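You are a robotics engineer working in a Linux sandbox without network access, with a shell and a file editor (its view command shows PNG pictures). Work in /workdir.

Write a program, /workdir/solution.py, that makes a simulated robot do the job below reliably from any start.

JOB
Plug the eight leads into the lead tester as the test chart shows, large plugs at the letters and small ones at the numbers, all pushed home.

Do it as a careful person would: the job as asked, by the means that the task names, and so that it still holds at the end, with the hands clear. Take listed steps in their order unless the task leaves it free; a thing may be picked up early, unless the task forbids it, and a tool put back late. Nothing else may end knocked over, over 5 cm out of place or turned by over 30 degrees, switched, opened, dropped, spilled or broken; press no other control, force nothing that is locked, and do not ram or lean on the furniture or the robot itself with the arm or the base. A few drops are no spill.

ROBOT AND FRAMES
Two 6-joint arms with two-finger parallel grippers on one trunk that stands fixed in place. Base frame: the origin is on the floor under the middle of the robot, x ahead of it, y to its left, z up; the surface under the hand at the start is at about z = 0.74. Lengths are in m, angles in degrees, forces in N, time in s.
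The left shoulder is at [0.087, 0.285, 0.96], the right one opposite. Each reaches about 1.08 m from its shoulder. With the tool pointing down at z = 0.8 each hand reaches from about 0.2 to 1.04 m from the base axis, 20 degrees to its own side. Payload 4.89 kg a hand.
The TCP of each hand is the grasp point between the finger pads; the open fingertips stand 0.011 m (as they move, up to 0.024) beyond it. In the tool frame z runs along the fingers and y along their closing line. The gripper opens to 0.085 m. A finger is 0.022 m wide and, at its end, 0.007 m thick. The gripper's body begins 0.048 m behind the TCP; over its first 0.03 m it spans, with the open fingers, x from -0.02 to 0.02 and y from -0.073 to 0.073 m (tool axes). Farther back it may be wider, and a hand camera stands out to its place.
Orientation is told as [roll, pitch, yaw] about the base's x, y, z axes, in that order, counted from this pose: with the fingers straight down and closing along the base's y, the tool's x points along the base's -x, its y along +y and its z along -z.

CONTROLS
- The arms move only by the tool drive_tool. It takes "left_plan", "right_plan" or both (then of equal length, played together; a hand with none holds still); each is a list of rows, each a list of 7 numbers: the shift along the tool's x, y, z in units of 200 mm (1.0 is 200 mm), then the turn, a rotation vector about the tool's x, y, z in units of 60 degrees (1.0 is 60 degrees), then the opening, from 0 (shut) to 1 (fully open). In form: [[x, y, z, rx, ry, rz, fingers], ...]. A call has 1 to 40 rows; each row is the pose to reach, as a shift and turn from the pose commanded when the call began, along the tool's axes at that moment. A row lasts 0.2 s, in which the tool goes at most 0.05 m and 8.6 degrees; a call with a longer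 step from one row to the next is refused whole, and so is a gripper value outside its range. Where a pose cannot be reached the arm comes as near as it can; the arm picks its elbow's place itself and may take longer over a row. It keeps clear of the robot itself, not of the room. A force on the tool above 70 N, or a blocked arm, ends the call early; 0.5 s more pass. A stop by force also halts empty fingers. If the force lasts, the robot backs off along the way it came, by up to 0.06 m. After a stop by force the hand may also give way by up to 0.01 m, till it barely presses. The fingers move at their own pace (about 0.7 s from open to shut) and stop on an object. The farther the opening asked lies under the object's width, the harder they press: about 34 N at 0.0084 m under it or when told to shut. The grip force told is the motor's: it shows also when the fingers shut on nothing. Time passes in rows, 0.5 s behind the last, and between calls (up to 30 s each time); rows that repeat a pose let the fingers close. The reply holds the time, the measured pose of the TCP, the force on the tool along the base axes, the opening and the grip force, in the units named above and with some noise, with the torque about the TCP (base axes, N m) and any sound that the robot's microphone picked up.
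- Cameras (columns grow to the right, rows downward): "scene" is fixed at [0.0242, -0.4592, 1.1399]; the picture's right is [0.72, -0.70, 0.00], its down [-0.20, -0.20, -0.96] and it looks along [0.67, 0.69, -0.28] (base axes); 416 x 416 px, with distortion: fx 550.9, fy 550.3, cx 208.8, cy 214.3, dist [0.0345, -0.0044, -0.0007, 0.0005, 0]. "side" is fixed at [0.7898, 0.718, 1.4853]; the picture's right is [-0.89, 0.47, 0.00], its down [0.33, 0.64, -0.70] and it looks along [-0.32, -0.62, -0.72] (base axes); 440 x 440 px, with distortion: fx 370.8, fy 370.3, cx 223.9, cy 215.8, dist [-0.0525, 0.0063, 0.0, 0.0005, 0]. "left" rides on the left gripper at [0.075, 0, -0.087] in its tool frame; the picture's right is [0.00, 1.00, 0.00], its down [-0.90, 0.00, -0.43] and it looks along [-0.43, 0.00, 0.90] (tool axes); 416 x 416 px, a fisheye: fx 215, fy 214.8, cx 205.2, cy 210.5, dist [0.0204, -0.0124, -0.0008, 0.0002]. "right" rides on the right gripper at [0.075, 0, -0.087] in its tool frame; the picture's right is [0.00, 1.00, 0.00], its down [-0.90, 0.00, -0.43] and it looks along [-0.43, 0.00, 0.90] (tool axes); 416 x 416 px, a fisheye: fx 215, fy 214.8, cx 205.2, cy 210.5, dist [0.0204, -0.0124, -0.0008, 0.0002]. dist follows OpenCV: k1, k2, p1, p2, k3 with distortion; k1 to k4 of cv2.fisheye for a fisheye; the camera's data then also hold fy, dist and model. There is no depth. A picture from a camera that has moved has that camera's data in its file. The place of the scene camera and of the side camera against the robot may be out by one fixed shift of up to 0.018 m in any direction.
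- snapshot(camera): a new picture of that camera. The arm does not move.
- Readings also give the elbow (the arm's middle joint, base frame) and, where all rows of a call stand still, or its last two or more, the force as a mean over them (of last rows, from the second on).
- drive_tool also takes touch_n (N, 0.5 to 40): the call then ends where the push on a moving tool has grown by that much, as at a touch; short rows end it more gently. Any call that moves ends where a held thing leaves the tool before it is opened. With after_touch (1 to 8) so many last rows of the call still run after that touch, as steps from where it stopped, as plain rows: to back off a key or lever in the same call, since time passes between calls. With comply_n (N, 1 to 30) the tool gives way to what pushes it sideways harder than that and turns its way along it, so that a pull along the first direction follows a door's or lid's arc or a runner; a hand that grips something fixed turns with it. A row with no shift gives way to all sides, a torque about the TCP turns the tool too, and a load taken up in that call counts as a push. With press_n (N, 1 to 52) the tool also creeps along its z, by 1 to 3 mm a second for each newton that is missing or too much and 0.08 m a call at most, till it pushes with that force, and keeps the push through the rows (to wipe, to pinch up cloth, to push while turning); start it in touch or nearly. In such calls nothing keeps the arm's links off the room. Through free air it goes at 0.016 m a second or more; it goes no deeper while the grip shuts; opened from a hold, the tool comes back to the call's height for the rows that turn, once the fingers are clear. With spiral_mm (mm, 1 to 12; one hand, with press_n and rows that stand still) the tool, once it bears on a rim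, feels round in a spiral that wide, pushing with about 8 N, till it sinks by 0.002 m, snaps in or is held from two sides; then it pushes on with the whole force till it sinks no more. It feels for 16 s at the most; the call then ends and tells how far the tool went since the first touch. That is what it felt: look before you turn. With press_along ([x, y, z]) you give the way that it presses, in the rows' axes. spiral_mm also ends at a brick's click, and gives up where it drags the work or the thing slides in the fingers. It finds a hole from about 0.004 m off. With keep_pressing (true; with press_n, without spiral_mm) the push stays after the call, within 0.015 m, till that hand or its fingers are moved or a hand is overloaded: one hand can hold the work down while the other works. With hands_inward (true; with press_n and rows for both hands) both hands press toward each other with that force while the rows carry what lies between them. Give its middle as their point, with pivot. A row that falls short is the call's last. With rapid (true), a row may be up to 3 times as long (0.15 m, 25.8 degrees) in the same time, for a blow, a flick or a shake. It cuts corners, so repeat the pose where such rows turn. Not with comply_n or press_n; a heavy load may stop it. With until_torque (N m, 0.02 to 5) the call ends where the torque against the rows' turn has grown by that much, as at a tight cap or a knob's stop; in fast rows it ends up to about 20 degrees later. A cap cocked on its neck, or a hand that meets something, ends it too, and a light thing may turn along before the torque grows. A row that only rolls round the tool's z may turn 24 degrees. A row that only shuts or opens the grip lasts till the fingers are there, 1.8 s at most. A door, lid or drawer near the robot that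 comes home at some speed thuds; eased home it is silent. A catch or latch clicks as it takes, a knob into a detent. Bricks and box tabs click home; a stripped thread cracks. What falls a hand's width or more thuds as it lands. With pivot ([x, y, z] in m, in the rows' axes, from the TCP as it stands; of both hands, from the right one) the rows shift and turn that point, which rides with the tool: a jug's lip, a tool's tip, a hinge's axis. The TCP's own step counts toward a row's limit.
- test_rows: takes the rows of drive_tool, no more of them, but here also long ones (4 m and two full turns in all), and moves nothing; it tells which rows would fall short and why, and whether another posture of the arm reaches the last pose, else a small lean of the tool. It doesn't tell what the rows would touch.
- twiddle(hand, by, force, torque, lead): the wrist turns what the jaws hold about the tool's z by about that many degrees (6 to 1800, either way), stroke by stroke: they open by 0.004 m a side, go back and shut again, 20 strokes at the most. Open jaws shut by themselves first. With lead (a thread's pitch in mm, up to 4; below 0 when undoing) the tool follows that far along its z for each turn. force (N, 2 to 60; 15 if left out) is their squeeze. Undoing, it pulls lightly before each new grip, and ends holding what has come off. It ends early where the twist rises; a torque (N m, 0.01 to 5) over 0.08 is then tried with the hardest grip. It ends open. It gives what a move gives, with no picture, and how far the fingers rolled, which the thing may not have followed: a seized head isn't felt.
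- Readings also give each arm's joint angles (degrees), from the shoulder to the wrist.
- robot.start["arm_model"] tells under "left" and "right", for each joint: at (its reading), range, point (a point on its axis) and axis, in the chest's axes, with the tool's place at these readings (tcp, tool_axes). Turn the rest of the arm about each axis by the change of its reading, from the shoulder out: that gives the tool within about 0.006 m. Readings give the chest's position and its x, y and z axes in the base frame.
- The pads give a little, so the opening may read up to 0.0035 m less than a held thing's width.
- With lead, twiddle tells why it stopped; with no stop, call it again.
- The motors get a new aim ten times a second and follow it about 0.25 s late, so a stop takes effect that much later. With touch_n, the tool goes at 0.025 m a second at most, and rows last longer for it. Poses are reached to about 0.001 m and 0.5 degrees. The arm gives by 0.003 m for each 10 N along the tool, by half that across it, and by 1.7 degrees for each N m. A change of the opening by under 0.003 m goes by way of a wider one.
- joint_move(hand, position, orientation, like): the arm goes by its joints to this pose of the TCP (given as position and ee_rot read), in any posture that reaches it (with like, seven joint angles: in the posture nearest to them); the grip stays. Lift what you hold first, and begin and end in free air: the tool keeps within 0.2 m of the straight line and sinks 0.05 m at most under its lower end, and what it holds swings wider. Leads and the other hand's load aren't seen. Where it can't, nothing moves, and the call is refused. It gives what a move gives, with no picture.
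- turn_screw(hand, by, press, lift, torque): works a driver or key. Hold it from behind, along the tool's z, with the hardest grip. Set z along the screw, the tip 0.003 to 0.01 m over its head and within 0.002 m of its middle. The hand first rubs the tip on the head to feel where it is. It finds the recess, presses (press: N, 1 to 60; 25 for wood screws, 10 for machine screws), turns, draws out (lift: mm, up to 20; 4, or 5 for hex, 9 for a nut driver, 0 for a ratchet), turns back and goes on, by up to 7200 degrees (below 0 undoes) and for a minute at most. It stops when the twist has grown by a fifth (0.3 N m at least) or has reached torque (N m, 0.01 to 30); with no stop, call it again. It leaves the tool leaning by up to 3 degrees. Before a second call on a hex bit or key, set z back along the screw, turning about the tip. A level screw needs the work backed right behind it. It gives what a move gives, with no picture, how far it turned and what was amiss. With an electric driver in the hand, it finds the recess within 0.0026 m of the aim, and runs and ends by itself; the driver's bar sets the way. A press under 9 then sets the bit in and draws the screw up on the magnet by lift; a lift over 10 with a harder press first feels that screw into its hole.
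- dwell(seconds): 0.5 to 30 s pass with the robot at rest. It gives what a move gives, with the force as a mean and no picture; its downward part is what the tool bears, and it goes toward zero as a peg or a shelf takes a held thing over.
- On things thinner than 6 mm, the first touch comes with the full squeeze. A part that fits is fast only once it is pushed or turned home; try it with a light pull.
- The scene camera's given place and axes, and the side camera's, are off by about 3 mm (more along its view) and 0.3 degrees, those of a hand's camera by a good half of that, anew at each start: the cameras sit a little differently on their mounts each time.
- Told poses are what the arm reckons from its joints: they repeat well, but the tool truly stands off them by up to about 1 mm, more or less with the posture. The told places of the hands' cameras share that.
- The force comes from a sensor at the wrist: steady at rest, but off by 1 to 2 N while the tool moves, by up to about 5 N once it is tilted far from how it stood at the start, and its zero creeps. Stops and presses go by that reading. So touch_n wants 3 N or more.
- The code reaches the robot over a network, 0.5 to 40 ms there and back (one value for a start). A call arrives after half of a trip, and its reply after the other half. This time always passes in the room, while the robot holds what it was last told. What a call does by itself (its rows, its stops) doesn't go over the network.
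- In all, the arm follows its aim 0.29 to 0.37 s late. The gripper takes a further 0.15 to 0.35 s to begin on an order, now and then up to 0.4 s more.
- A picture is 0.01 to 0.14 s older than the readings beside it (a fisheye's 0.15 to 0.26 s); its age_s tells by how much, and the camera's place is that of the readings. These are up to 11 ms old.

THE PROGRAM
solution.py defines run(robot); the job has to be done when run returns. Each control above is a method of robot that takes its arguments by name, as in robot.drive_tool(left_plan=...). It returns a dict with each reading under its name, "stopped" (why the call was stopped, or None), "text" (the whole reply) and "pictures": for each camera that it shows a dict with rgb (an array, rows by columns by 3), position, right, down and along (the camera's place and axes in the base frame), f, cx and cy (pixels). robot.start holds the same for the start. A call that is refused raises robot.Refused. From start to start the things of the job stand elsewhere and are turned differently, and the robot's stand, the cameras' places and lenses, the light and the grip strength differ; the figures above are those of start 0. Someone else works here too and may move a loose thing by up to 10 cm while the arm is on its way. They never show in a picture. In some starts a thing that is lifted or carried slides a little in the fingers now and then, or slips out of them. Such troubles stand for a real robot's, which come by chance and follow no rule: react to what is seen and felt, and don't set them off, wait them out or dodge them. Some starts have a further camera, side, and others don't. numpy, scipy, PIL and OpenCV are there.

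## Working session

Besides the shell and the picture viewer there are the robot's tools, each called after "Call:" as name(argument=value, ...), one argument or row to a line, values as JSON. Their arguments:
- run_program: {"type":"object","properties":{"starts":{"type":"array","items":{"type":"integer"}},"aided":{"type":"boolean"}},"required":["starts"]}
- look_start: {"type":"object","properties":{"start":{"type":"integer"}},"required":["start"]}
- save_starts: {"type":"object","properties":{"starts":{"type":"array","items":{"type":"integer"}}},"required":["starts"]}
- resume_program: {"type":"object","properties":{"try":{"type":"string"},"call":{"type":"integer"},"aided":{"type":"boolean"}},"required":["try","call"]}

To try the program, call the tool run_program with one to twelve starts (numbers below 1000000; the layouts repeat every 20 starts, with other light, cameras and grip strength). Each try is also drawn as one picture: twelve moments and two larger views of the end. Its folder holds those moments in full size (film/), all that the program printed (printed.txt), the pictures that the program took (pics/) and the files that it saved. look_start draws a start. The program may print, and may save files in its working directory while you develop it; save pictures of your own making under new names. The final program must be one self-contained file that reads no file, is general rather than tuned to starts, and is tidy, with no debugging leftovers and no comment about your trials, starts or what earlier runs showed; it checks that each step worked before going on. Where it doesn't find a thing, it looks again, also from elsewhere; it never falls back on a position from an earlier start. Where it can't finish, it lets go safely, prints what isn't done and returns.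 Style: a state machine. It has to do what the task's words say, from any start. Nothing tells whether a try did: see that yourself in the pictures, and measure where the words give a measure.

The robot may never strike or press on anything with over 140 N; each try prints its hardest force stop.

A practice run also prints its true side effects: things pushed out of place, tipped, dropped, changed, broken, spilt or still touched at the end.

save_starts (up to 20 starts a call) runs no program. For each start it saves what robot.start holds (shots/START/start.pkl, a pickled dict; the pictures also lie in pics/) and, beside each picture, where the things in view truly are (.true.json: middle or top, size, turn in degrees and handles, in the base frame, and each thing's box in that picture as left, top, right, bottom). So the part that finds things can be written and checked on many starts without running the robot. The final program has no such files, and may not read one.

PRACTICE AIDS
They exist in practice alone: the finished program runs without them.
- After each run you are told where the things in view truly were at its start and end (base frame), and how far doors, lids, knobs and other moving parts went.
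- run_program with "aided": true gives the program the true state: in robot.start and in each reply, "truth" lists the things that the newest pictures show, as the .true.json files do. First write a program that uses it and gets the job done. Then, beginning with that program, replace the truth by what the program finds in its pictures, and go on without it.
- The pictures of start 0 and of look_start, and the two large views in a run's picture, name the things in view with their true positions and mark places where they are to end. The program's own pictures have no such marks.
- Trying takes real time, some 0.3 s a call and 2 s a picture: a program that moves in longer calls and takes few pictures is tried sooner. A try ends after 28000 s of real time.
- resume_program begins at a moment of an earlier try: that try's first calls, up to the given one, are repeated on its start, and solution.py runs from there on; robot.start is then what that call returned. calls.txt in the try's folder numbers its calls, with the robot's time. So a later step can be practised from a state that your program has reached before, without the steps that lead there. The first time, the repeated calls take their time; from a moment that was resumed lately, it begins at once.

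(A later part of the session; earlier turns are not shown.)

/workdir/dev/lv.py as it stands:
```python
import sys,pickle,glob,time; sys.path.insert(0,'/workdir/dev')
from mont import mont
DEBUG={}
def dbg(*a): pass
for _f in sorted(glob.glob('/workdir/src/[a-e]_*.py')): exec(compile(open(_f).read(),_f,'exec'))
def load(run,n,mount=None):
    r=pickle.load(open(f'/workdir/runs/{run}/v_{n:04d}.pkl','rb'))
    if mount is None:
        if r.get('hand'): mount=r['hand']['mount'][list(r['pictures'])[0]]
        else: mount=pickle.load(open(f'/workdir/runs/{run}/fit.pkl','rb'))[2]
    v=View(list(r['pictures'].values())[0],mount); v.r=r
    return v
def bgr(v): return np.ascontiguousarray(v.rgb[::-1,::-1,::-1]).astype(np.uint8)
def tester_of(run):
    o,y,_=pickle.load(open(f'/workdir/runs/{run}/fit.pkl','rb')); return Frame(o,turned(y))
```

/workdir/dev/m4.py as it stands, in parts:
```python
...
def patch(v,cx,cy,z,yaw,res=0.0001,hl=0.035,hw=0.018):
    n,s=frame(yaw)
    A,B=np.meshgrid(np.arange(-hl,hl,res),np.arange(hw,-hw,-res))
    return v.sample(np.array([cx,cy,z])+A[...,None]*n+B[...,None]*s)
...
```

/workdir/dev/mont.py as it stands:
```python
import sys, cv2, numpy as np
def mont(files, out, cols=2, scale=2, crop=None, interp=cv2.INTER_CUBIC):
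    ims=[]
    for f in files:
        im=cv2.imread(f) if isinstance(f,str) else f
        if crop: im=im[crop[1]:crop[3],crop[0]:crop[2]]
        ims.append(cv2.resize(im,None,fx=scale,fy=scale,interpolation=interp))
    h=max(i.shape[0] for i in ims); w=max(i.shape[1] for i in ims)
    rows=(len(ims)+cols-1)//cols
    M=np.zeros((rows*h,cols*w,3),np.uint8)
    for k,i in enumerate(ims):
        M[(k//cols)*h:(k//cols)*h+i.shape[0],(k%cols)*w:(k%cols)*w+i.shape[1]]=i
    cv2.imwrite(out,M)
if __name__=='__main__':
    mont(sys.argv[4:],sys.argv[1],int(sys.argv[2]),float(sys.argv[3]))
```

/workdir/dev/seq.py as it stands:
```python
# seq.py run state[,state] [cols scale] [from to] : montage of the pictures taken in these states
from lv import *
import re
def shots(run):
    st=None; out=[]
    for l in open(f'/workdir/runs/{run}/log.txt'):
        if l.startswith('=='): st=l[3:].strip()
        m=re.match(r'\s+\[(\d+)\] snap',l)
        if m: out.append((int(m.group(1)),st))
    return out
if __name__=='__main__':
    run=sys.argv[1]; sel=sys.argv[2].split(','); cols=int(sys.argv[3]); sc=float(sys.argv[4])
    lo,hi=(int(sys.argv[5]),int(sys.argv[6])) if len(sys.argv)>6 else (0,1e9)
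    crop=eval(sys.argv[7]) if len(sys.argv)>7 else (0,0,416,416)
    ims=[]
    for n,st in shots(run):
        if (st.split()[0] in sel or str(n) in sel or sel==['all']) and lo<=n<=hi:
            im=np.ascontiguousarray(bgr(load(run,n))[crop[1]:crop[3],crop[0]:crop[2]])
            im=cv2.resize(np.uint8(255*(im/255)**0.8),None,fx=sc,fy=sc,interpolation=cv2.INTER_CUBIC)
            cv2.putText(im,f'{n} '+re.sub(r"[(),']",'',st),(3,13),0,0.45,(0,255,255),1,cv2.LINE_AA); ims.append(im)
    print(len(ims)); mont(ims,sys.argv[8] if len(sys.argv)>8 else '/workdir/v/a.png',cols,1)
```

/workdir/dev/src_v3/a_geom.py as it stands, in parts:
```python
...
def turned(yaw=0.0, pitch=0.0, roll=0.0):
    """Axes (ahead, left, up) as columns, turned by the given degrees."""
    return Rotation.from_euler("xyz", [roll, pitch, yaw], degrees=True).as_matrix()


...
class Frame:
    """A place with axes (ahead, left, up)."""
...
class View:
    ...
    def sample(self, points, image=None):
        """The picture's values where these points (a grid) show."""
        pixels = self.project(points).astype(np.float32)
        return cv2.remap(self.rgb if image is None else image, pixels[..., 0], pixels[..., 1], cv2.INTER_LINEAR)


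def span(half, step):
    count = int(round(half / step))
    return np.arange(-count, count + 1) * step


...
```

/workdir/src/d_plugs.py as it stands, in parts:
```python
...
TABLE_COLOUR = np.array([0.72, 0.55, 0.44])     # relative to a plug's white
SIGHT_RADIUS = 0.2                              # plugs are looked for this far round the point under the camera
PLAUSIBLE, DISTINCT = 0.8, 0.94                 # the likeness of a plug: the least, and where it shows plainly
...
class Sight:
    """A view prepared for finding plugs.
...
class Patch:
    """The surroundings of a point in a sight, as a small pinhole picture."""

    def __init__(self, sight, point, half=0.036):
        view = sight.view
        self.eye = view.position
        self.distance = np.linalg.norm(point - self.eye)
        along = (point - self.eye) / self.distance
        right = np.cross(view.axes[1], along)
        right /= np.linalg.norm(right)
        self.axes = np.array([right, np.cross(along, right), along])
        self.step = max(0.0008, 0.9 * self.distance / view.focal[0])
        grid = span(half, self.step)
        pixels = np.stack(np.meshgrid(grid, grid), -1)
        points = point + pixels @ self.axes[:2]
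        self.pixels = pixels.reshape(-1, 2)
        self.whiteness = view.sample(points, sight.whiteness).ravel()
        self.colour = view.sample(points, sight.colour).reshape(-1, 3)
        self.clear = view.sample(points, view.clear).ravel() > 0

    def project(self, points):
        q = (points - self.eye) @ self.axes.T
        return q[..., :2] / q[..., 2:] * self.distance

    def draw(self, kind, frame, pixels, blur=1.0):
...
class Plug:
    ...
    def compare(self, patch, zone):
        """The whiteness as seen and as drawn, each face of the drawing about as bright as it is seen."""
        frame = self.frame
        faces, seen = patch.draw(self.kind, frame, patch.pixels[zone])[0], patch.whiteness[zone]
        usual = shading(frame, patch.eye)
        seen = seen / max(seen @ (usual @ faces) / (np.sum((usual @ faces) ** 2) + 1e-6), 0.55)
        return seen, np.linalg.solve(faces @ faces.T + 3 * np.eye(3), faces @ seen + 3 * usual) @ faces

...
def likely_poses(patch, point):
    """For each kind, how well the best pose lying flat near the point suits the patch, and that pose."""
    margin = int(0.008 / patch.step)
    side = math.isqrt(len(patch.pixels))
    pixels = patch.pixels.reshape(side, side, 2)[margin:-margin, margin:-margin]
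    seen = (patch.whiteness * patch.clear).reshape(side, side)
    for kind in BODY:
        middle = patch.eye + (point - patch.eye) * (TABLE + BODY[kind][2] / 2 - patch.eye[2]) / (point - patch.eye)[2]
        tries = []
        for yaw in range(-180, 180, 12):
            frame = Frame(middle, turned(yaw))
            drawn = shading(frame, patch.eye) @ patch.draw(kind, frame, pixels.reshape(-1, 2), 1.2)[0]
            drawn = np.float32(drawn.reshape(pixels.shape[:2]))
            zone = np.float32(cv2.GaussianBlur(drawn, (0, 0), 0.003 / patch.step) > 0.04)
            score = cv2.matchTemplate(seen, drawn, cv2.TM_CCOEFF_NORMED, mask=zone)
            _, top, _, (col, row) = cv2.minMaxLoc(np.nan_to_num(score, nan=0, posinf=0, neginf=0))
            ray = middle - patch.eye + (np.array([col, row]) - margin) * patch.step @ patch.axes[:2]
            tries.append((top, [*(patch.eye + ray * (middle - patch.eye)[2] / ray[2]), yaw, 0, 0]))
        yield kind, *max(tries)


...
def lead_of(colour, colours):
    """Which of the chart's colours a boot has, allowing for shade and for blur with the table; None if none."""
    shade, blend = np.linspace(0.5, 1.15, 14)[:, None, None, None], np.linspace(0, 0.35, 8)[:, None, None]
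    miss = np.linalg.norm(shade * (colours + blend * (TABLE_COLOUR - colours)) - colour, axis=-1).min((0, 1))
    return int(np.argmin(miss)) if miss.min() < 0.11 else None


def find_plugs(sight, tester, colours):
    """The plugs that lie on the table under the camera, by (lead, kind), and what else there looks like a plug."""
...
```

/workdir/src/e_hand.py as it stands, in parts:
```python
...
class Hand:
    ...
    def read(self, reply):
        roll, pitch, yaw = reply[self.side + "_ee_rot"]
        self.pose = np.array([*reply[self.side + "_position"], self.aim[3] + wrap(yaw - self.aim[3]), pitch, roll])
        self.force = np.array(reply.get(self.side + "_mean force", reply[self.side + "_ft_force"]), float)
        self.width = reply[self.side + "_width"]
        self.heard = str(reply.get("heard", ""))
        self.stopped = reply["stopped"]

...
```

View /workdir/v/a.png

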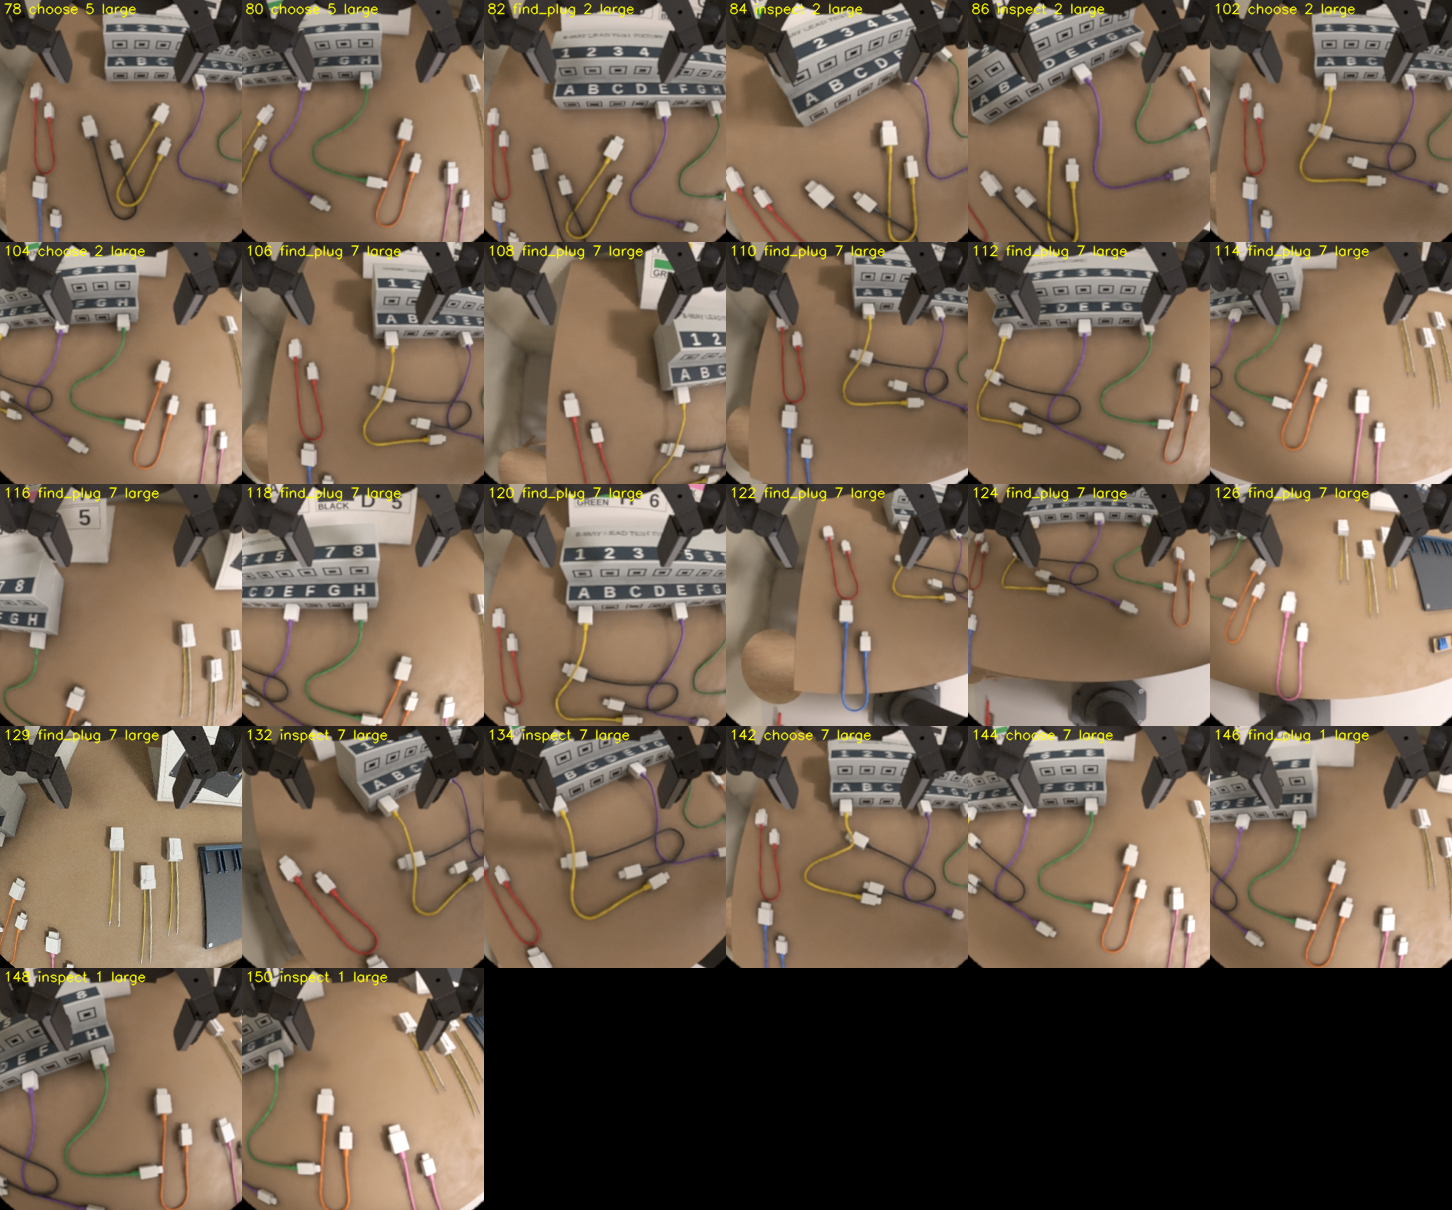

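```bash
cd /workdir; python - <<'E'
p='/workdir/src/d_plugs.py'; s=open(p).read()
s=s.replace('''    """The surroundings of a point in a sight, as a small pinhole picture."""
''','''    """The surroundings of a point in a sight, as a small pinhole picture.

    Narrow gaps in the white, such as a wire across a plug, are bridged and don't count as clear.
    """
''')
s=s.replace('''        self.whiteness = view.sample(points, sight.whiteness).ravel()
        self.colour = view.sample(points, sight.colour).reshape(-1, 3)
        self.clear = view.sample(points, view.clear).ravel() > 0
''','''        whiteness = view.sample(points, sight.whiteness)
        disc = cv2.getStructuringElement(cv2.MORPH_ELLIPSE, (len(span(GAP, self.step)),) * 2)
        bridged = cv2.morphologyEx(whiteness, cv2.MORPH_CLOSE, disc)
        gaps = cv2.dilate(np.uint8(bridged - whiteness > 0.35), np.ones((3, 3))) > 0
        self.whiteness = np.where(gaps, bridged, whiteness) * view.sample(points, view.clear)
        self.colour = view.sample(points, sight.colour).reshape(-1, 3)
        self.clear = ((view.sample(points, view.clear) > 0) & ~gaps).ravel()
''')
s=s.replace("patch.whiteness[zone]","patch.whiteness.ravel()[zone]")
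s=s.replace('''    side = math.isqrt(len(patch.pixels))
    pixels = patch.pixels.reshape(side, side, 2)[margin:-margin, margin:-margin]
    seen = (patch.whiteness * patch.clear).reshape(side, side)
''','''    pixels = patch.pixels.reshape(*patch.whiteness.shape, 2)[margin:-margin, margin:-margin]
''')
s=s.replace("cv2.matchTemplate(seen, drawn, cv2.TM_CCOEFF_NORMED, mask=zone)","cv2.matchTemplate(patch.whiteness, drawn, cv2.TM_CCOEFF_NORMED, mask=zone)")
s=s.replace("SIGHT_RADIUS = 0.2 ","GAP = 0.0045\nSIGHT_RADIUS = 0.2 ")
s=s.replace('''    return int(np.argmin(miss)) if miss.min() < 0.11 else None''','''    from_table = np.linalg.norm(np.cross(colour, TABLE_COLOUR)) / np.linalg.norm(TABLE_COLOUR)
    return int(np.argmin(miss)) if miss.min() < min(0.11, from_table) else None''')
open(p,'w').write(s)
E
cd dev; cat > t17.py <<'E'
from seq import *
import lv
def dbg(*a):
    if a[0].strip()=='spot' and -280<a[1][0]: print(*a)
lv.dbg=dbg
for run,ns in (('018_start47',(102,106,110,120,129,142)),('016_start56',(287,304)),('016_start51',(365,396)),('016_start47',(310,371))):
  for n in ns:
    v=load(run,n); h=v.r['hand']; T=Frame(h['tester'][0],turned(h['tester'][1])); print(run,n)
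    find_plugs(Sight(v,h['white']),T,h['colours'])
E
python t17.py
```

```text
018_start47 102
    spot [-253  238] small 0.98 0.99 [0.36 0.5  0.83] 4 0
    spot [-202  267] large 0.97 0.99 [0.36 0.49 0.81] 4 -1
    spot [-184   65] small 0.98 0.98 [0.8  0.67 0.19] 2 -97
    spot [-154   87] small 0.98 0.99 [0.28 0.26 0.25] 7 72
    spot [-102  138] large 0.91 0.96 [0.28 0.27 0.28] 7 70
    spot [-95 160] large 0.78 0.82 [0.52 0.44 0.36] None -114
    spot [-62 266] small 0.98 1.0 [0.75 0.29 0.26] 0 11
018_start47 106
    spot [-255  239] small 0.97 0.99 [0.35 0.49 0.8 ] 4 -1
    spot [-204  268] large 0.98 0.99 [0.36 0.49 0.8 ] 4 -1
    spot [-184   66] small 0.97 0.99 [0.77 0.64 0.19] 2 -96
    spot [-154   88] small 0.98 0.98 [0.34 0.33 0.33] 7 71
    spot [-104  139] large 0.91 0.95 [0.32 0.3  0.31] 7 70
    spot [-95 159] large 0.74 0.77 [0.47 0.4  0.34] None -114
    spot [-62 267] small 0.99 0.99 [0.74 0.28 0.25] 0 11
    spot [-20 306] large 0.99 0.99 [0.66 0.26 0.23] 0 11
018_start47 110
    spot [-253  238] small 0.98 0.99 [0.37 0.51 0.84] 4 -1
    spot [-203  267] large 0.98 0.99 [0.36 0.49 0.83] 4 -1
    spot [-183   65] small 0.98 0.99 [0.79 0.66 0.21] 2 -97
    spot [-153   89] small 0.98 0.98 [0.31 0.29 0.28] 7 71
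    spot [-102  138] large 0.92 0.96 [0.3  0.27 0.26] 7 69
    spot [-94 158] large 0.77 0.8 [0.53 0.45 0.38] 7 -119
    spot [-63 266] small 0.98 0.99 [0.68 0.24 0.21] 0 11
018_start47 120
    spot [-185   67] small 0.97 0.98 [0.71 0.59 0.19] 2 -98
    spot [-155   89] small 0.98 0.99 [0.28 0.27 0.26] 7 71
    spot [-104  142] large 0.93 0.97 [0.29 0.27 0.28] 7 70
    spot [-96 162] large 0.78 0.81 [0.5  0.42 0.35] None -110
    spot [-63 266] small 0.99 1.0 [0.73 0.3  0.27] 0 12
018_start47 129
    spot [-239 -294] small 0.95 0.98 [0.48 0.3  0.38] 6 -4
    spot [-188 -269] large 0.95 0.98 [0.92 0.58 0.73] 6 -4
    spot [-162 -205] small 0.95 0.98 [0.91 0.55 0.27] 1 -19
    spot [-105 -192] large 0.95 0.99 [0.91 0.55 0.31] 1 -19
    spot [ -64 -418] large 0.86 0.89 [0.56 0.45 0.34] None -180
    spot [ -26 -469] large 0.86 0.87 [0.71 0.59 0.48] None 175
    spot [  -9 -369] large 0.86 0.87 [0.66 0.55 0.43] None -185
018_start47 142
    spot [-253  238] small 0.97 0.99 [0.37 0.5  0.82] 4 -1
    spot [-202  267] large 0.97 0.99 [0.36 0.48 0.8 ] 4 -1
    spot [-168   97] large 0.76 0.76 [0.54 0.45 0.36] None -31
    spot [-152   89] large 0.77 0.77 [0.62 0.51 0.42] None 145
    spot [-70 108] small 0.9 0.94 [0.26 0.23 0.21] 7 53
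    spot [-62 266] small 0.99 0.99 [0.72 0.29 0.26] 0 12
016_start56 287
    spot [-210  108] small 0.92 0.98 [0.17 0.15 0.12] None -166
    spot [-190  189] small 0.96 0.98 [0.55 0.19 0.17] 0 163
    spot [-175  272] small 0.96 0.96 [0.92 0.78 0.25] 2 172
    spot [-143  275] small 0.89 0.93 [0.38 0.57 1.19] None 144
    spot [-136  261] small 0.89 0.93 [0.38 0.57 1.2 ] None 144
016_start56 304
    spot [-208  110] small 0.96 0.98 [0.18 0.17 0.15] 7 -166
    spot [-192  191] small 0.97 0.99 [0.72 0.24 0.21] 0 163
    spot [-175  272] small 0.95 0.98 [0.96 0.82 0.28] 2 -181
    spot [-138  261] small 0.87 0.91 [0.37 0.58 1.27] None 147
016_start51 365
    spot [-209  106] small 0.79 0.88 [0.97 0.97 0.94] None -164
    spot [-197  209] small 0.97 0.99 [0.22 0.37 0.66] 4 -177
    spot [-186  116] small 0.81 0.82 [0.6  0.25 0.22] 0 -144
016_start51 396
    spot [-210  107] small 0.86 0.98 [0.15 0.14 0.13] 7 -166
    spot [-197  198] small 0.93 0.96 [0.3  0.43 0.7 ] 4 134
    spot [-189   98] small 0.83 0.94 [0.62 0.18 0.14] 0 -135
016_start47 310
    spot [-213  -60] small 0.97 0.99 [0.38 0.26 0.48] 5 -115
    spot [-198   65] small 0.81 0.85 [0.23 0.22 0.21] 7 92
    spot [-184   52] small 0.83 0.88 [0.85 0.71 0.22] 2 -100
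016_start47 371
    spot [-191   78] small 0.95 0.98 [0.22 0.21 0.2 ] 7 86
    spot [-179   48] small 0.9 0.94 [0.76 0.63 0.23] 2 -102
```

```bash
cd /workdir && wc -l src/*.py && cat build.sh && cat src/a_geom.py src/d_plugs.py
```

```text
  121 src/a_geom.py
  120 src/b_tester.py
   73 src/c_chart.py
  309 src/d_plugs.py
   93 src/e_hand.py
  462 src/f_job.py
 1178 total
#!/bin/bash
# build.sh [final]
cd /workdir
if [ "$1" = final ]; then
  cat src/[a-f]_*.py | grep -v 'dbg(\|DEBUG' > solution.py
else
  (cat src/a_*.py dev/dbg.py src/[b-f]_*.py) > solution.py
fi
python -m py_compile solution.py && wc -l solution.py
import collections
import functools
import itertools
import math

import cv2
import numpy as np
from scipy.optimize import least_squares, linear_sum_assignment
from scipy.spatial.transform import Rotation
from scipy.special import ndtr

TABLE = 0.74
UP = np.array([0.0, 0.0, 1.0])


# ---------------------------------------------------------------- geometry and cameras

def turned(yaw=0.0, pitch=0.0, roll=0.0):
    """Axes (ahead, left, up) as columns, turned by the given degrees."""
    return Rotation.from_euler("xyz", [roll, pitch, yaw], degrees=True).as_matrix()


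def heading(axes):
    return math.degrees(math.atan2(axes[1, 0], axes[0, 0]))


def wrap(angle):
    return (angle + 180.0) % 360.0 - 180.0


class Frame:
    """A place with axes (ahead, left, up)."""

    def __init__(self, origin, axes):
        self.origin, self.axes = np.array(origin, float), axes

    def at(self, ahead=0.0, left=0.0, up=0.0):
        return self.world(np.stack(np.broadcast_arrays(ahead, left, up), -1))

    def world(self, local):
        return self.origin + local @ self.axes.T

    def local(self, point):
        return (point - self.origin) @ self.axes

    @property
    def yaw(self):
        return heading(self.axes)


# What the open gripper hides in its own camera's picture: (right, down) from the centre, in focal lengths.
GRIPPER_HALF = np.array([(0.0, 0.56), (0.20, 0.55), (0.33, 0.61), (0.40, 0.49), (0.30, 0.26), (0.34, 0.11),
                         (0.45, 0.11), (0.58, 0.31), (0.78, 0.34), (1.10, 0.80), (1.10, 1.10), (0.0, 1.10)])


class View:
    """One picture of a hand camera. `mount` is the camera's shift and turn off its told place."""

    def __init__(self, picture, mount):
        self.rgb = np.asarray(picture["rgb"], np.float32)
        self.grey = self.rgb.mean(2)
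        self.told = np.array(picture["position"], float)
        u, _, vt = np.linalg.svd(np.array([picture["right"], picture["down"], picture["along"]], float))
        self.told_axes = u @ vt
        self.focal = np.array([picture["f"], picture["fy"]], float)
        self.centre = np.array([picture["cx"], picture["cy"]], float)
        self.dist = np.array(picture["dist"], float)
        self.remount(mount)
        self.clear = np.zeros(self.rgb.shape[:2], np.uint8)
        cv2.circle(self.clear, tuple(int(c) for c in self.centre), int(1.05 * self.focal[0]), 1, -1)
        for side in (-1, 1):
            cv2.fillPoly(self.clear, [np.int32(GRIPPER_HALF * [side, 1] * self.focal + self.centre)], 0)

    def remount(self, mount):
        self.position = self.told + mount[:3] @ self.told_axes
        self.axes = Rotation.from_rotvec(mount[3:]).as_matrix() @ self.told_axes

    def stretch(self, angle):
        return 1 + angle ** 2 * np.polyval(self.dist[::-1], angle ** 2)

    def project(self, points):
        q = (points - self.position) @ self.axes.T
        radius = np.hypot(q[..., 0], q[..., 1]) + 1e-12
        angle = np.arctan2(radius, q[..., 2])
        return q[..., :2] * (angle * self.stretch(angle) / radius)[..., None] * self.focal + self.centre

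    def rays(self, pixels):
        m = (pixels - self.centre) / self.focal
        radius = np.linalg.norm(m, axis=-1) + 1e-12
        angle = radius / self.stretch(radius / self.stretch(radius))
        return np.concatenate([m * (np.sin(angle) / radius)[..., None], np.cos(angle)[..., None]], -1) @ self.axes

    def sample(self, points, image=None):
        """The picture's values where these points (a grid) show."""
        pixels = self.project(points).astype(np.float32)
        return cv2.remap(self.rgb if image is None else image, pixels[..., 0], pixels[..., 1], cv2.INTER_LINEAR)


def span(half, step):
    count = int(round(half / step))
    return np.arange(-count, count + 1) * step


def soft_box(a, b, size_a, size_b, blur):
    """A blurred rectangle about the origin, on the grid of a (rows) and b (columns)."""
    def band(x, size):
        return ndtr((x + size / 2) / blur) - ndtr((x - size / 2) / blur)
    return np.outer(band(a, size_a), band(b, size_b)).astype(np.float32)


def best_match(image, template):
    """Correlation and (row, column) offset from the image's middle at which the template fits best."""
    score = cv2.matchTemplate(image, template, cv2.TM_CCOEFF_NORMED)
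    _, top, _, (col, row) = cv2.minMaxLoc(score)
    place = np.array([row, col], float)
    if not (0 < row < score.shape[0] - 1 and 0 < col < score.shape[1] - 1):
        return 0.0, place * 0
    for axis, (lo, hi) in enumerate([(score[row - 1, col], score[row + 1, col]),
                                     (score[row, col - 1], score[row, col + 1])]):
        place[axis] += 0.5 * (hi - lo) / (2 * top - lo - hi + 1e-9)
    return top, place - (np.array(score.shape) - 1) / 2


# ---------------------------------------------------------------- the plugs

# A plug's frame lies in the middle of its body, with "ahead" toward the nose. Sizes: length, width, height.
BODY = {"large": np.array([0.026, 0.020, 0.015]), "small": np.array([0.022, 0.015, 0.012])}
NOSE = {"large": np.array([0.010, 0.014, 0.008]), "small": np.array([0.008, 0.009, 0.0065])}
BOOT = np.array([0.010, 0.007, 0.007])
TABLE_COLOUR = np.array([0.72, 0.55, 0.44])     # relative to a plug's white
GAP = 0.0045
SIGHT_RADIUS = 0.2                              # plugs are looked for this far round the point under the camera
PLAUSIBLE, DISTINCT = 0.8, 0.94                 # the likeness of a plug: the least, and where it shows plainly
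SQUARE = np.array([(0.5, -0.5, -0.5), (0.5, 0.5, -0.5), (0.5, 0.5, 0.5), (0.5, -0.5, 0.5)])
BOX = np.array([np.roll(SQUARE, axis, 1) for axis in range(3)])      # one face across each axis


def plug_boxes(kind):
    """Middles and sizes of a plug's nose, body and boot."""
    sizes = np.array([NOSE[kind], BODY[kind], BOOT])
    return np.outer((sizes[:, 0] + BODY[kind][0]) / 2 * [1, 0, -1], [1, 0, 0]), sizes


class Sight:
    """A view prepared for finding plugs.

    Its whiteness is 0 on the table, lit or shaded, and about 1 on a plug; `taken` marks all that isn't bare table.
    """

    def __init__(self, view, white):
        self.view = view
        self.colour = np.float32(view.rgb / white)
        red, green, blue = cv2.split(cv2.GaussianBlur(self.colour, (0, 0), 1.2) + 1e-3)
        wood = np.float32((0.45 * red < blue) & (blue < 0.84 * red) & (blue < 0.97 * green) & (green < 0.93 * red)
                          & (view.clear > 0))
        wood = cv2.erode(wood, np.ones((3, 3)))

        def on_table(values):
            total = sum(weight * cv2.GaussianBlur(np.dstack([values * wood, wood]), (0, 0), blur)
                        for weight, blur in ((1, 7), (0.02, 30))) + 1e-6
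            return total[..., 0] / total[..., 1]

        tint, self.light = np.minimum(on_table(blue / red), 0.85), on_table(red)
        strongest = np.where(view.rgb.max(2) > 250, self.colour[..., 0], self.colour.max(2))
        self.whiteness = np.clip((self.colour.min(2) - tint * strongest) / (1.35 * (1 - tint) * self.light), 0, 2)
        table = np.dstack([np.ones_like(red), on_table(green / red), tint])
        off_colour = np.linalg.norm(np.cross(cv2.GaussianBlur(self.colour, (0, 0), 0.9), table), axis=2)
        dark = 1 - red / cv2.morphologyEx(red, cv2.MORPH_CLOSE, np.ones((9, 9)))
        self.taken = np.float32((off_colour > 0.14 * self.light) | (dark > 0.2))


class Patch:
    """The surroundings of a point in a sight, as a small pinhole picture.

    Narrow gaps in the white, such as a wire across a plug, are bridged and don't count as clear.
    """

    def __init__(self, sight, point, half=0.036):
        view = sight.view
        self.eye = view.position
        self.distance = np.linalg.norm(point - self.eye)
        along = (point - self.eye) / self.distance
        right = np.cross(view.axes[1], along)
        right /= np.linalg.norm(right)
        self.axes = np.array([right, np.cross(along, right), along])
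        self.step = max(0.0008, 0.9 * self.distance / view.focal[0])
        grid = span(half, self.step)
        pixels = np.stack(np.meshgrid(grid, grid), -1)
        points = point + pixels @ self.axes[:2]
        self.pixels = pixels.reshape(-1, 2)
        whiteness = view.sample(points, sight.whiteness)
        disc = cv2.getStructuringElement(cv2.MORPH_ELLIPSE, (len(span(GAP, self.step)),) * 2)
        bridged = cv2.morphologyEx(whiteness, cv2.MORPH_CLOSE, disc)
        gaps = cv2.dilate(np.uint8(bridged - whiteness > 0.35), np.ones((3, 3))) > 0
        self.whiteness = np.where(gaps, bridged, whiteness) * view.sample(points, view.clear)
        self.colour = view.sample(points, sight.colour).reshape(-1, 3)
        self.clear = ((view.sample(points, view.clear) > 0) & ~gaps).ravel()

    def project(self, points):
        q = (points - self.eye) @ self.axes.T
        return q[..., :2] / q[..., 2:] * self.distance

    def draw(self, kind, frame, pixels, blur=1.0):
        """A plug's share of each pixel: that of its white faces across each of its axes, and that of its boot."""
        middles, sizes = plug_boxes(kind)
        eye = frame.local(self.eye)
        facing = np.where(eye > middles, 1, -1)
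        corners = self.project(frame.world(middles[:, None, None] + BOX * (sizes * facing)[:, None, None]))
        inward = (np.roll(corners, -1, 2) - corners) @ [[0, -1], [1, 0]] * facing.prod(1)[:, None, None, None]
        inward /= np.linalg.norm(inward, axis=-1, keepdims=True) * 1.15 * blur * self.step
        edges = np.tanh(np.float32(inward) @ np.float32(pixels.T) - np.float32((corners * inward).sum(-1))[..., None])
        nose, body, boot = (np.maximum(edges[:, :, 0] + edges[:, :, 2], 0)
                            * np.maximum(edges[:, :, 1] + edges[:, :, 3], 0) / 4)

        def over(front, back):
            return back * np.maximum(1 - front.sum(0), 0)

        if eye[0] < -BODY[kind][0] / 2:
            return over(boot, body + 0.85 * over(body, nose)), boot.sum(0)
        white = 0.85 * nose + over(nose, body) if eye[0] > BODY[kind][0] / 2 else body + 0.85 * over(body, nose)
        return white, over(white, boot).sum(0)

    def zone(self, kind, frame):
        """The pixels on and closely round a plug."""
        return self.draw(kind, frame, self.pixels, 0.003 / self.step)[0].sum(0) > 0.04


def shading(frame, eye):
    """How bright a plug's faces usually are."""
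    return 0.65 + 0.35 * np.sign(frame.local(eye)) * frame.axes[2]


class Plug:
    """A plug as fitted to patches. Its pose is (x, y, z, yaw, pitch, roll)."""

    def __init__(self, kind, pose, patches, spread):
        """`spread` tells how far each figure of the pose may lie from the given one; 0 keeps it."""
        self.kind, self.pose = kind, np.array(pose, float)
        spread = np.array(spread, float)
        first, free = self.pose.copy(), spread > 0
        self.likeness, self.miss, self.colour = 0.0, np.inf, np.zeros(3)
        for _ in range(2):
            zones = [patch.zone(kind, self.frame) & patch.clear for patch in patches]
            if min(zone.sum() for zone in zones) < 100:
                return

            def misses(x):
                self.pose[free] = first[free] + (x - 10) * spread[free]
                return np.concatenate([np.subtract(*self.compare(*pair)) for pair in zip(patches, zones)] + [0.15 * (x - 10)])

            fit = least_squares(misses, 10 + (self.pose - first)[free] / spread[free], loss="soft_l1", f_scale=0.15,
                                diff_step=0.001, xtol=2e-4, ftol=2e-4, max_nfev=20)
        self.miss = float(np.abs(misses(fit.x)).mean())
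        self.likeness = min(np.corrcoef(*self.compare(*pair))[0, 1] for pair in zip(patches, zones))
        self.colour = np.mean([self.boot_colour(patch) for patch in patches], 0)

    @property
    def frame(self):
        return Frame(self.pose[:3], turned(*self.pose[3:]))

    def compare(self, patch, zone):
        """The whiteness as seen and as drawn, each face of the drawing about as bright as it is seen."""
        frame = self.frame
        faces, seen = patch.draw(self.kind, frame, patch.pixels[zone])[0], patch.whiteness.ravel()[zone]
        usual = shading(frame, patch.eye)
        seen = seen / max(seen @ (usual @ faces) / (np.sum((usual @ faces) ** 2) + 1e-6), 0.55)
        return seen, np.linalg.solve(faces @ faces.T + 3 * np.eye(3), faces @ seen + 3 * usual) @ faces

    def boot_colour(self, patch):
        faces, boot = patch.draw(self.kind, self.frame, patch.pixels, 1.5)
        top = faces[np.argmax(shading(self.frame, patch.eye))]
        return np.average(patch.colour, 0, boot ** 6 + 1e-20) / np.average(patch.colour, 0, top ** 6 + 1e-20)


def likely_poses(patch, point):
    """For each kind, how well the best pose lying flat near the point suits the patch, and that pose."""
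    margin = int(0.008 / patch.step)
    pixels = patch.pixels.reshape(*patch.whiteness.shape, 2)[margin:-margin, margin:-margin]
    for kind in BODY:
        middle = patch.eye + (point - patch.eye) * (TABLE + BODY[kind][2] / 2 - patch.eye[2]) / (point - patch.eye)[2]
        tries = []
        for yaw in range(-180, 180, 12):
            frame = Frame(middle, turned(yaw))
            drawn = shading(frame, patch.eye) @ patch.draw(kind, frame, pixels.reshape(-1, 2), 1.2)[0]
            drawn = np.float32(drawn.reshape(pixels.shape[:2]))
            zone = np.float32(cv2.GaussianBlur(drawn, (0, 0), 0.003 / patch.step) > 0.04)
            score = cv2.matchTemplate(patch.whiteness, drawn, cv2.TM_CCOEFF_NORMED, mask=zone)
            _, top, _, (col, row) = cv2.minMaxLoc(np.nan_to_num(score, nan=0, posinf=0, neginf=0))
            ray = middle - patch.eye + (np.array([col, row]) - margin) * patch.step @ patch.axes[:2]
            tries.append((top, [*(patch.eye + ray * (middle - patch.eye)[2] / ray[2]), yaw, 0, 0]))
        yield kind, *max(tries)


def white_spots(sight, tester):
    """Points on the table, off the tester, where something white of a plug's size lies."""
    step = 0.002
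    grid = span(SIGHT_RADIUS, step)
    points = Frame([*sight.view.position[:2], TABLE + 0.007], turned()).at(grid[:, None], grid[None])
    white = sight.view.sample(points, np.minimum(sight.whiteness, 1) * sight.view.clear)
    blob = cv2.GaussianBlur(white, (0, 0), 0.004 / step)
    wide = cv2.blur(np.float32(white > 0.4), (35, 35))
    local = tester.local(points)
    off_tester = (local[..., 0] < -0.03) | (np.abs(local[..., 1]) > TESTER_HALF + 0.008)
    peaks = (blob == cv2.dilate(blob, np.ones((7, 7)))) & (blob > 0.5) & (wide < 0.55) & off_tester
    return points[peaks & (np.hypot(grid[:, None], grid[None]) < SIGHT_RADIUS)]


def lead_of(colour, colours):
    """Which of the chart's colours a boot has, allowing for shade and for blur with the table; None if none."""
    shade, blend = np.linspace(0.5, 1.15, 14)[:, None, None, None], np.linspace(0, 0.35, 8)[:, None, None]
    miss = np.linalg.norm(shade * (colours + blend * (TABLE_COLOUR - colours)) - colour, axis=-1).min((0, 1))
    from_table = np.linalg.norm(np.cross(colour, TABLE_COLOUR)) / np.linalg.norm(TABLE_COLOUR)
    return int(np.argmin(miss)) if miss.min() < min(0.11, from_table) else None


def find_plugs(sight, tester, colours):
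    """The plugs that lie on the table under the camera, by (lead, kind), and what else there looks like a plug."""
    found, unknown = {}, []
    for spot in white_spots(sight, tester):
        patch = Patch(sight, spot)
        kind, score, pose = max(likely_poses(patch, spot), key=lambda likely: likely[1])
        if score < 0.62:
            continue
        plug = Plug(kind, pose, [patch], [0.003, 0.003, 0, 10, 0, 0])
        key = lead_of(plug.colour, colours) if plug.likeness > PLAUSIBLE else None, kind
        dbg('    spot', (tester.local(spot)[:2] * 1000).astype(int), kind, round(score, 2), round(plug.likeness, 2), np.round(plug.colour, 2), key[0], round(plug.pose[3] - tester.yaw))
        if key[0] is None:
            unknown.append(plug)
        elif key not in found or found[key].likeness < plug.likeness:
            found[key] = plug
    return found, unknown


# ---------------------------------------------------------------- where to lay the leads

LANES = list(itertools.product(range(-64, 65, 8), (0.155, 0.17, 0.185, 0.2)))   # degrees off square, and length


class Ground:
    """A map of the table in front of the tester: where something was last seen lying."""

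    STEP = 0.003

    def __init__(self, tester):
        self.frame = Frame(tester.at(-0.15), tester.axes)
        self.points = self.frame.at(span(0.33, self.STEP)[:, None], span(0.6, self.STEP)[None], 0.002)
        self.taken = np.ones(self.points.shape[:2], bool)
        self.on_table = [tester.at(0, side * (TESTER_HALF + 0.04)) for side in (-1, 1)]

    def update(self, sight):
        view = sight.view
        shown = np.linalg.norm(self.points - view.position, axis=-1) < 1.5 * (view.position[2] - TABLE)
        shown &= view.sample(self.points, view.clear) > 0
        self.taken[shown] = view.sample(self.points, sight.taken)[shown] > 0.4

    def cells(self, points):
        """(Column, row) of each point."""
        size = np.array(self.taken.shape[::-1])
        return np.int32(np.clip(self.frame.local(np.array(points))[..., 1::-1] / self.STEP + size / 2, 0, size - 1))

    def room(self, points, without=()):
        """How much bare table surrounds each point, once the wires given are lifted off."""
        free = np.uint8(~self.taken)
        for wire in without:
            cv2.polylines(free, [self.cells(wire)], False, 1, int(0.05 / self.STEP))
        inside = cv2.fillConvexPoly(np.zeros_like(free), cv2.convexHull(self.cells(self.on_table)), 1)
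        room = np.minimum(cv2.distanceTransform(free, cv2.DIST_L2, 3) * self.STEP,
                          (cv2.distanceTransform(inside, cv2.DIST_L2, 3) * self.STEP + 0.02) * inside)
        cells = self.cells(points)
        return room[cells[..., 1], cells[..., 0]]


def loose_wire(plugs):
    """Points along a loose lead, as far as its plugs tell: the wire runs straight back from each."""
    legs = [plug.frame.at(np.linspace(0.01, -0.15 if plug.kind == "large" else -0.105, 9)) for plug in plugs]
    return np.concatenate(legs[:1] + [leg[::-1] for leg in legs[1:]])


def laid_wire(gate, angle, length):
    """Points along a lead that was lowered down a lane to its socket, the small plug last. It bellies to the left."""
    ahead = [0, -0.037, -0.072, -0.1, -0.075 - 0.3 * length, 0.02 - length, 0.005 - length, -length]
    left = np.array([0, 8, 40, 72, 75, 45, 5, -22]) / 1e3 + np.array([0, 6, 9, 8, 6, 5, 3, 3]) / 1e4 * angle
    between = np.arange(0, 7.1, 0.5)
    return Frame(gate.origin, turned(gate.yaw + angle)).at(*(np.interp(between, range(8), x) for x in (ahead, left)))


def nearness(paths, points, reach):
    """For each path, how near it comes to any of the points: 1 on one, fading beyond the reach."""
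    gaps = np.linalg.norm(paths[:, :, None, :2] - np.reshape(points, (-1, 3))[:, :2], axis=-1)
    return np.exp(-(gaps.min((1, 2), initial=1.0) / reach) ** 2)


def plan_lanes(tester, gates, seen, ground, handicaps):
    """Which lead to plug in next and down which lane, so that all in all the fewest plugs get covered.

    `gates` holds the place before the large socket of each lead that is still loose.
    """
    loose = {lead: [seen[lead, kind] for kind in FACE if (lead, kind) in seen] for lead in gates}
    loose_wires = {lead: loose_wire(plugs) for lead, plugs in loose.items() if plugs}
    waiting = [plug.pose[:3] for (lead, _), plug in seen.items() if lead not in gates]
    angles = np.array(LANES)[:, 0]
    own, clash = {}, collections.defaultdict(float)
    for lead, gate in gates.items():
        wires = np.array([laid_wire(gate, *lane) for lane in LANES])
        ends = wires[:, -1:]
        ahead, left, _ = tester.local(ends[:, 0]).T
        room = ground.room(wires[:, -2:], loose_wires.values()).mean(1)
        under_loops = np.maximum(np.minimum(ahead + 0.17, TESTER_HALF + 0.08 - np.abs(left)), 0)
        own[lead] = (((angles + 250 * tester.local(gate.origin)[1]) / 45) ** 2 + (under_loops / 0.025) ** 2
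                     + (np.maximum(0.035 - room, 0) / 0.016) ** 2
                     + 6 * nearness(ends, waiting, 0.04) + 0.5 * nearness(wires, waiting, 0.02))
        for other in loose_wires.keys() - {lead}:
            clash[lead, other] += 0.8 * nearness(wires, loose_wires[other], 0.015)
            clash[lead, other] += 2 * nearness(ends, loose_wires[other], 0.025)
            for plug in loose[other]:
                place = plug.pose[:3]
                clash[lead, other] += (8 if plug.kind == "large" else 0.6) * nearness(wires, place, 0.028)
                clash[lead, other] += 4 * nearness(ends, place, 0.035) + 12 * nearness(wires[:, :1], place, 0.035)

    def first(leads, lead):
        costs = own[lead] + sum(clash[lead, other] for other in leads - {lead})
        return costs.min() + least(leads - {lead}), LANES[np.argmin(costs)]

    @functools.cache
    def least(leads):
        return min((first(leads, lead)[0] for lead in leads), default=0)

    lead = min(gates, key=lambda lead: first(frozenset(gates), lead)[0] + handicaps[lead])
    DEBUG['plan'] = first(frozenset(gates), lead)[0], first(frozenset(gates), lead)[0] - least(frozenset(gates) - {lead})
    return lead, first(frozenset(gates), lead)[1]
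```

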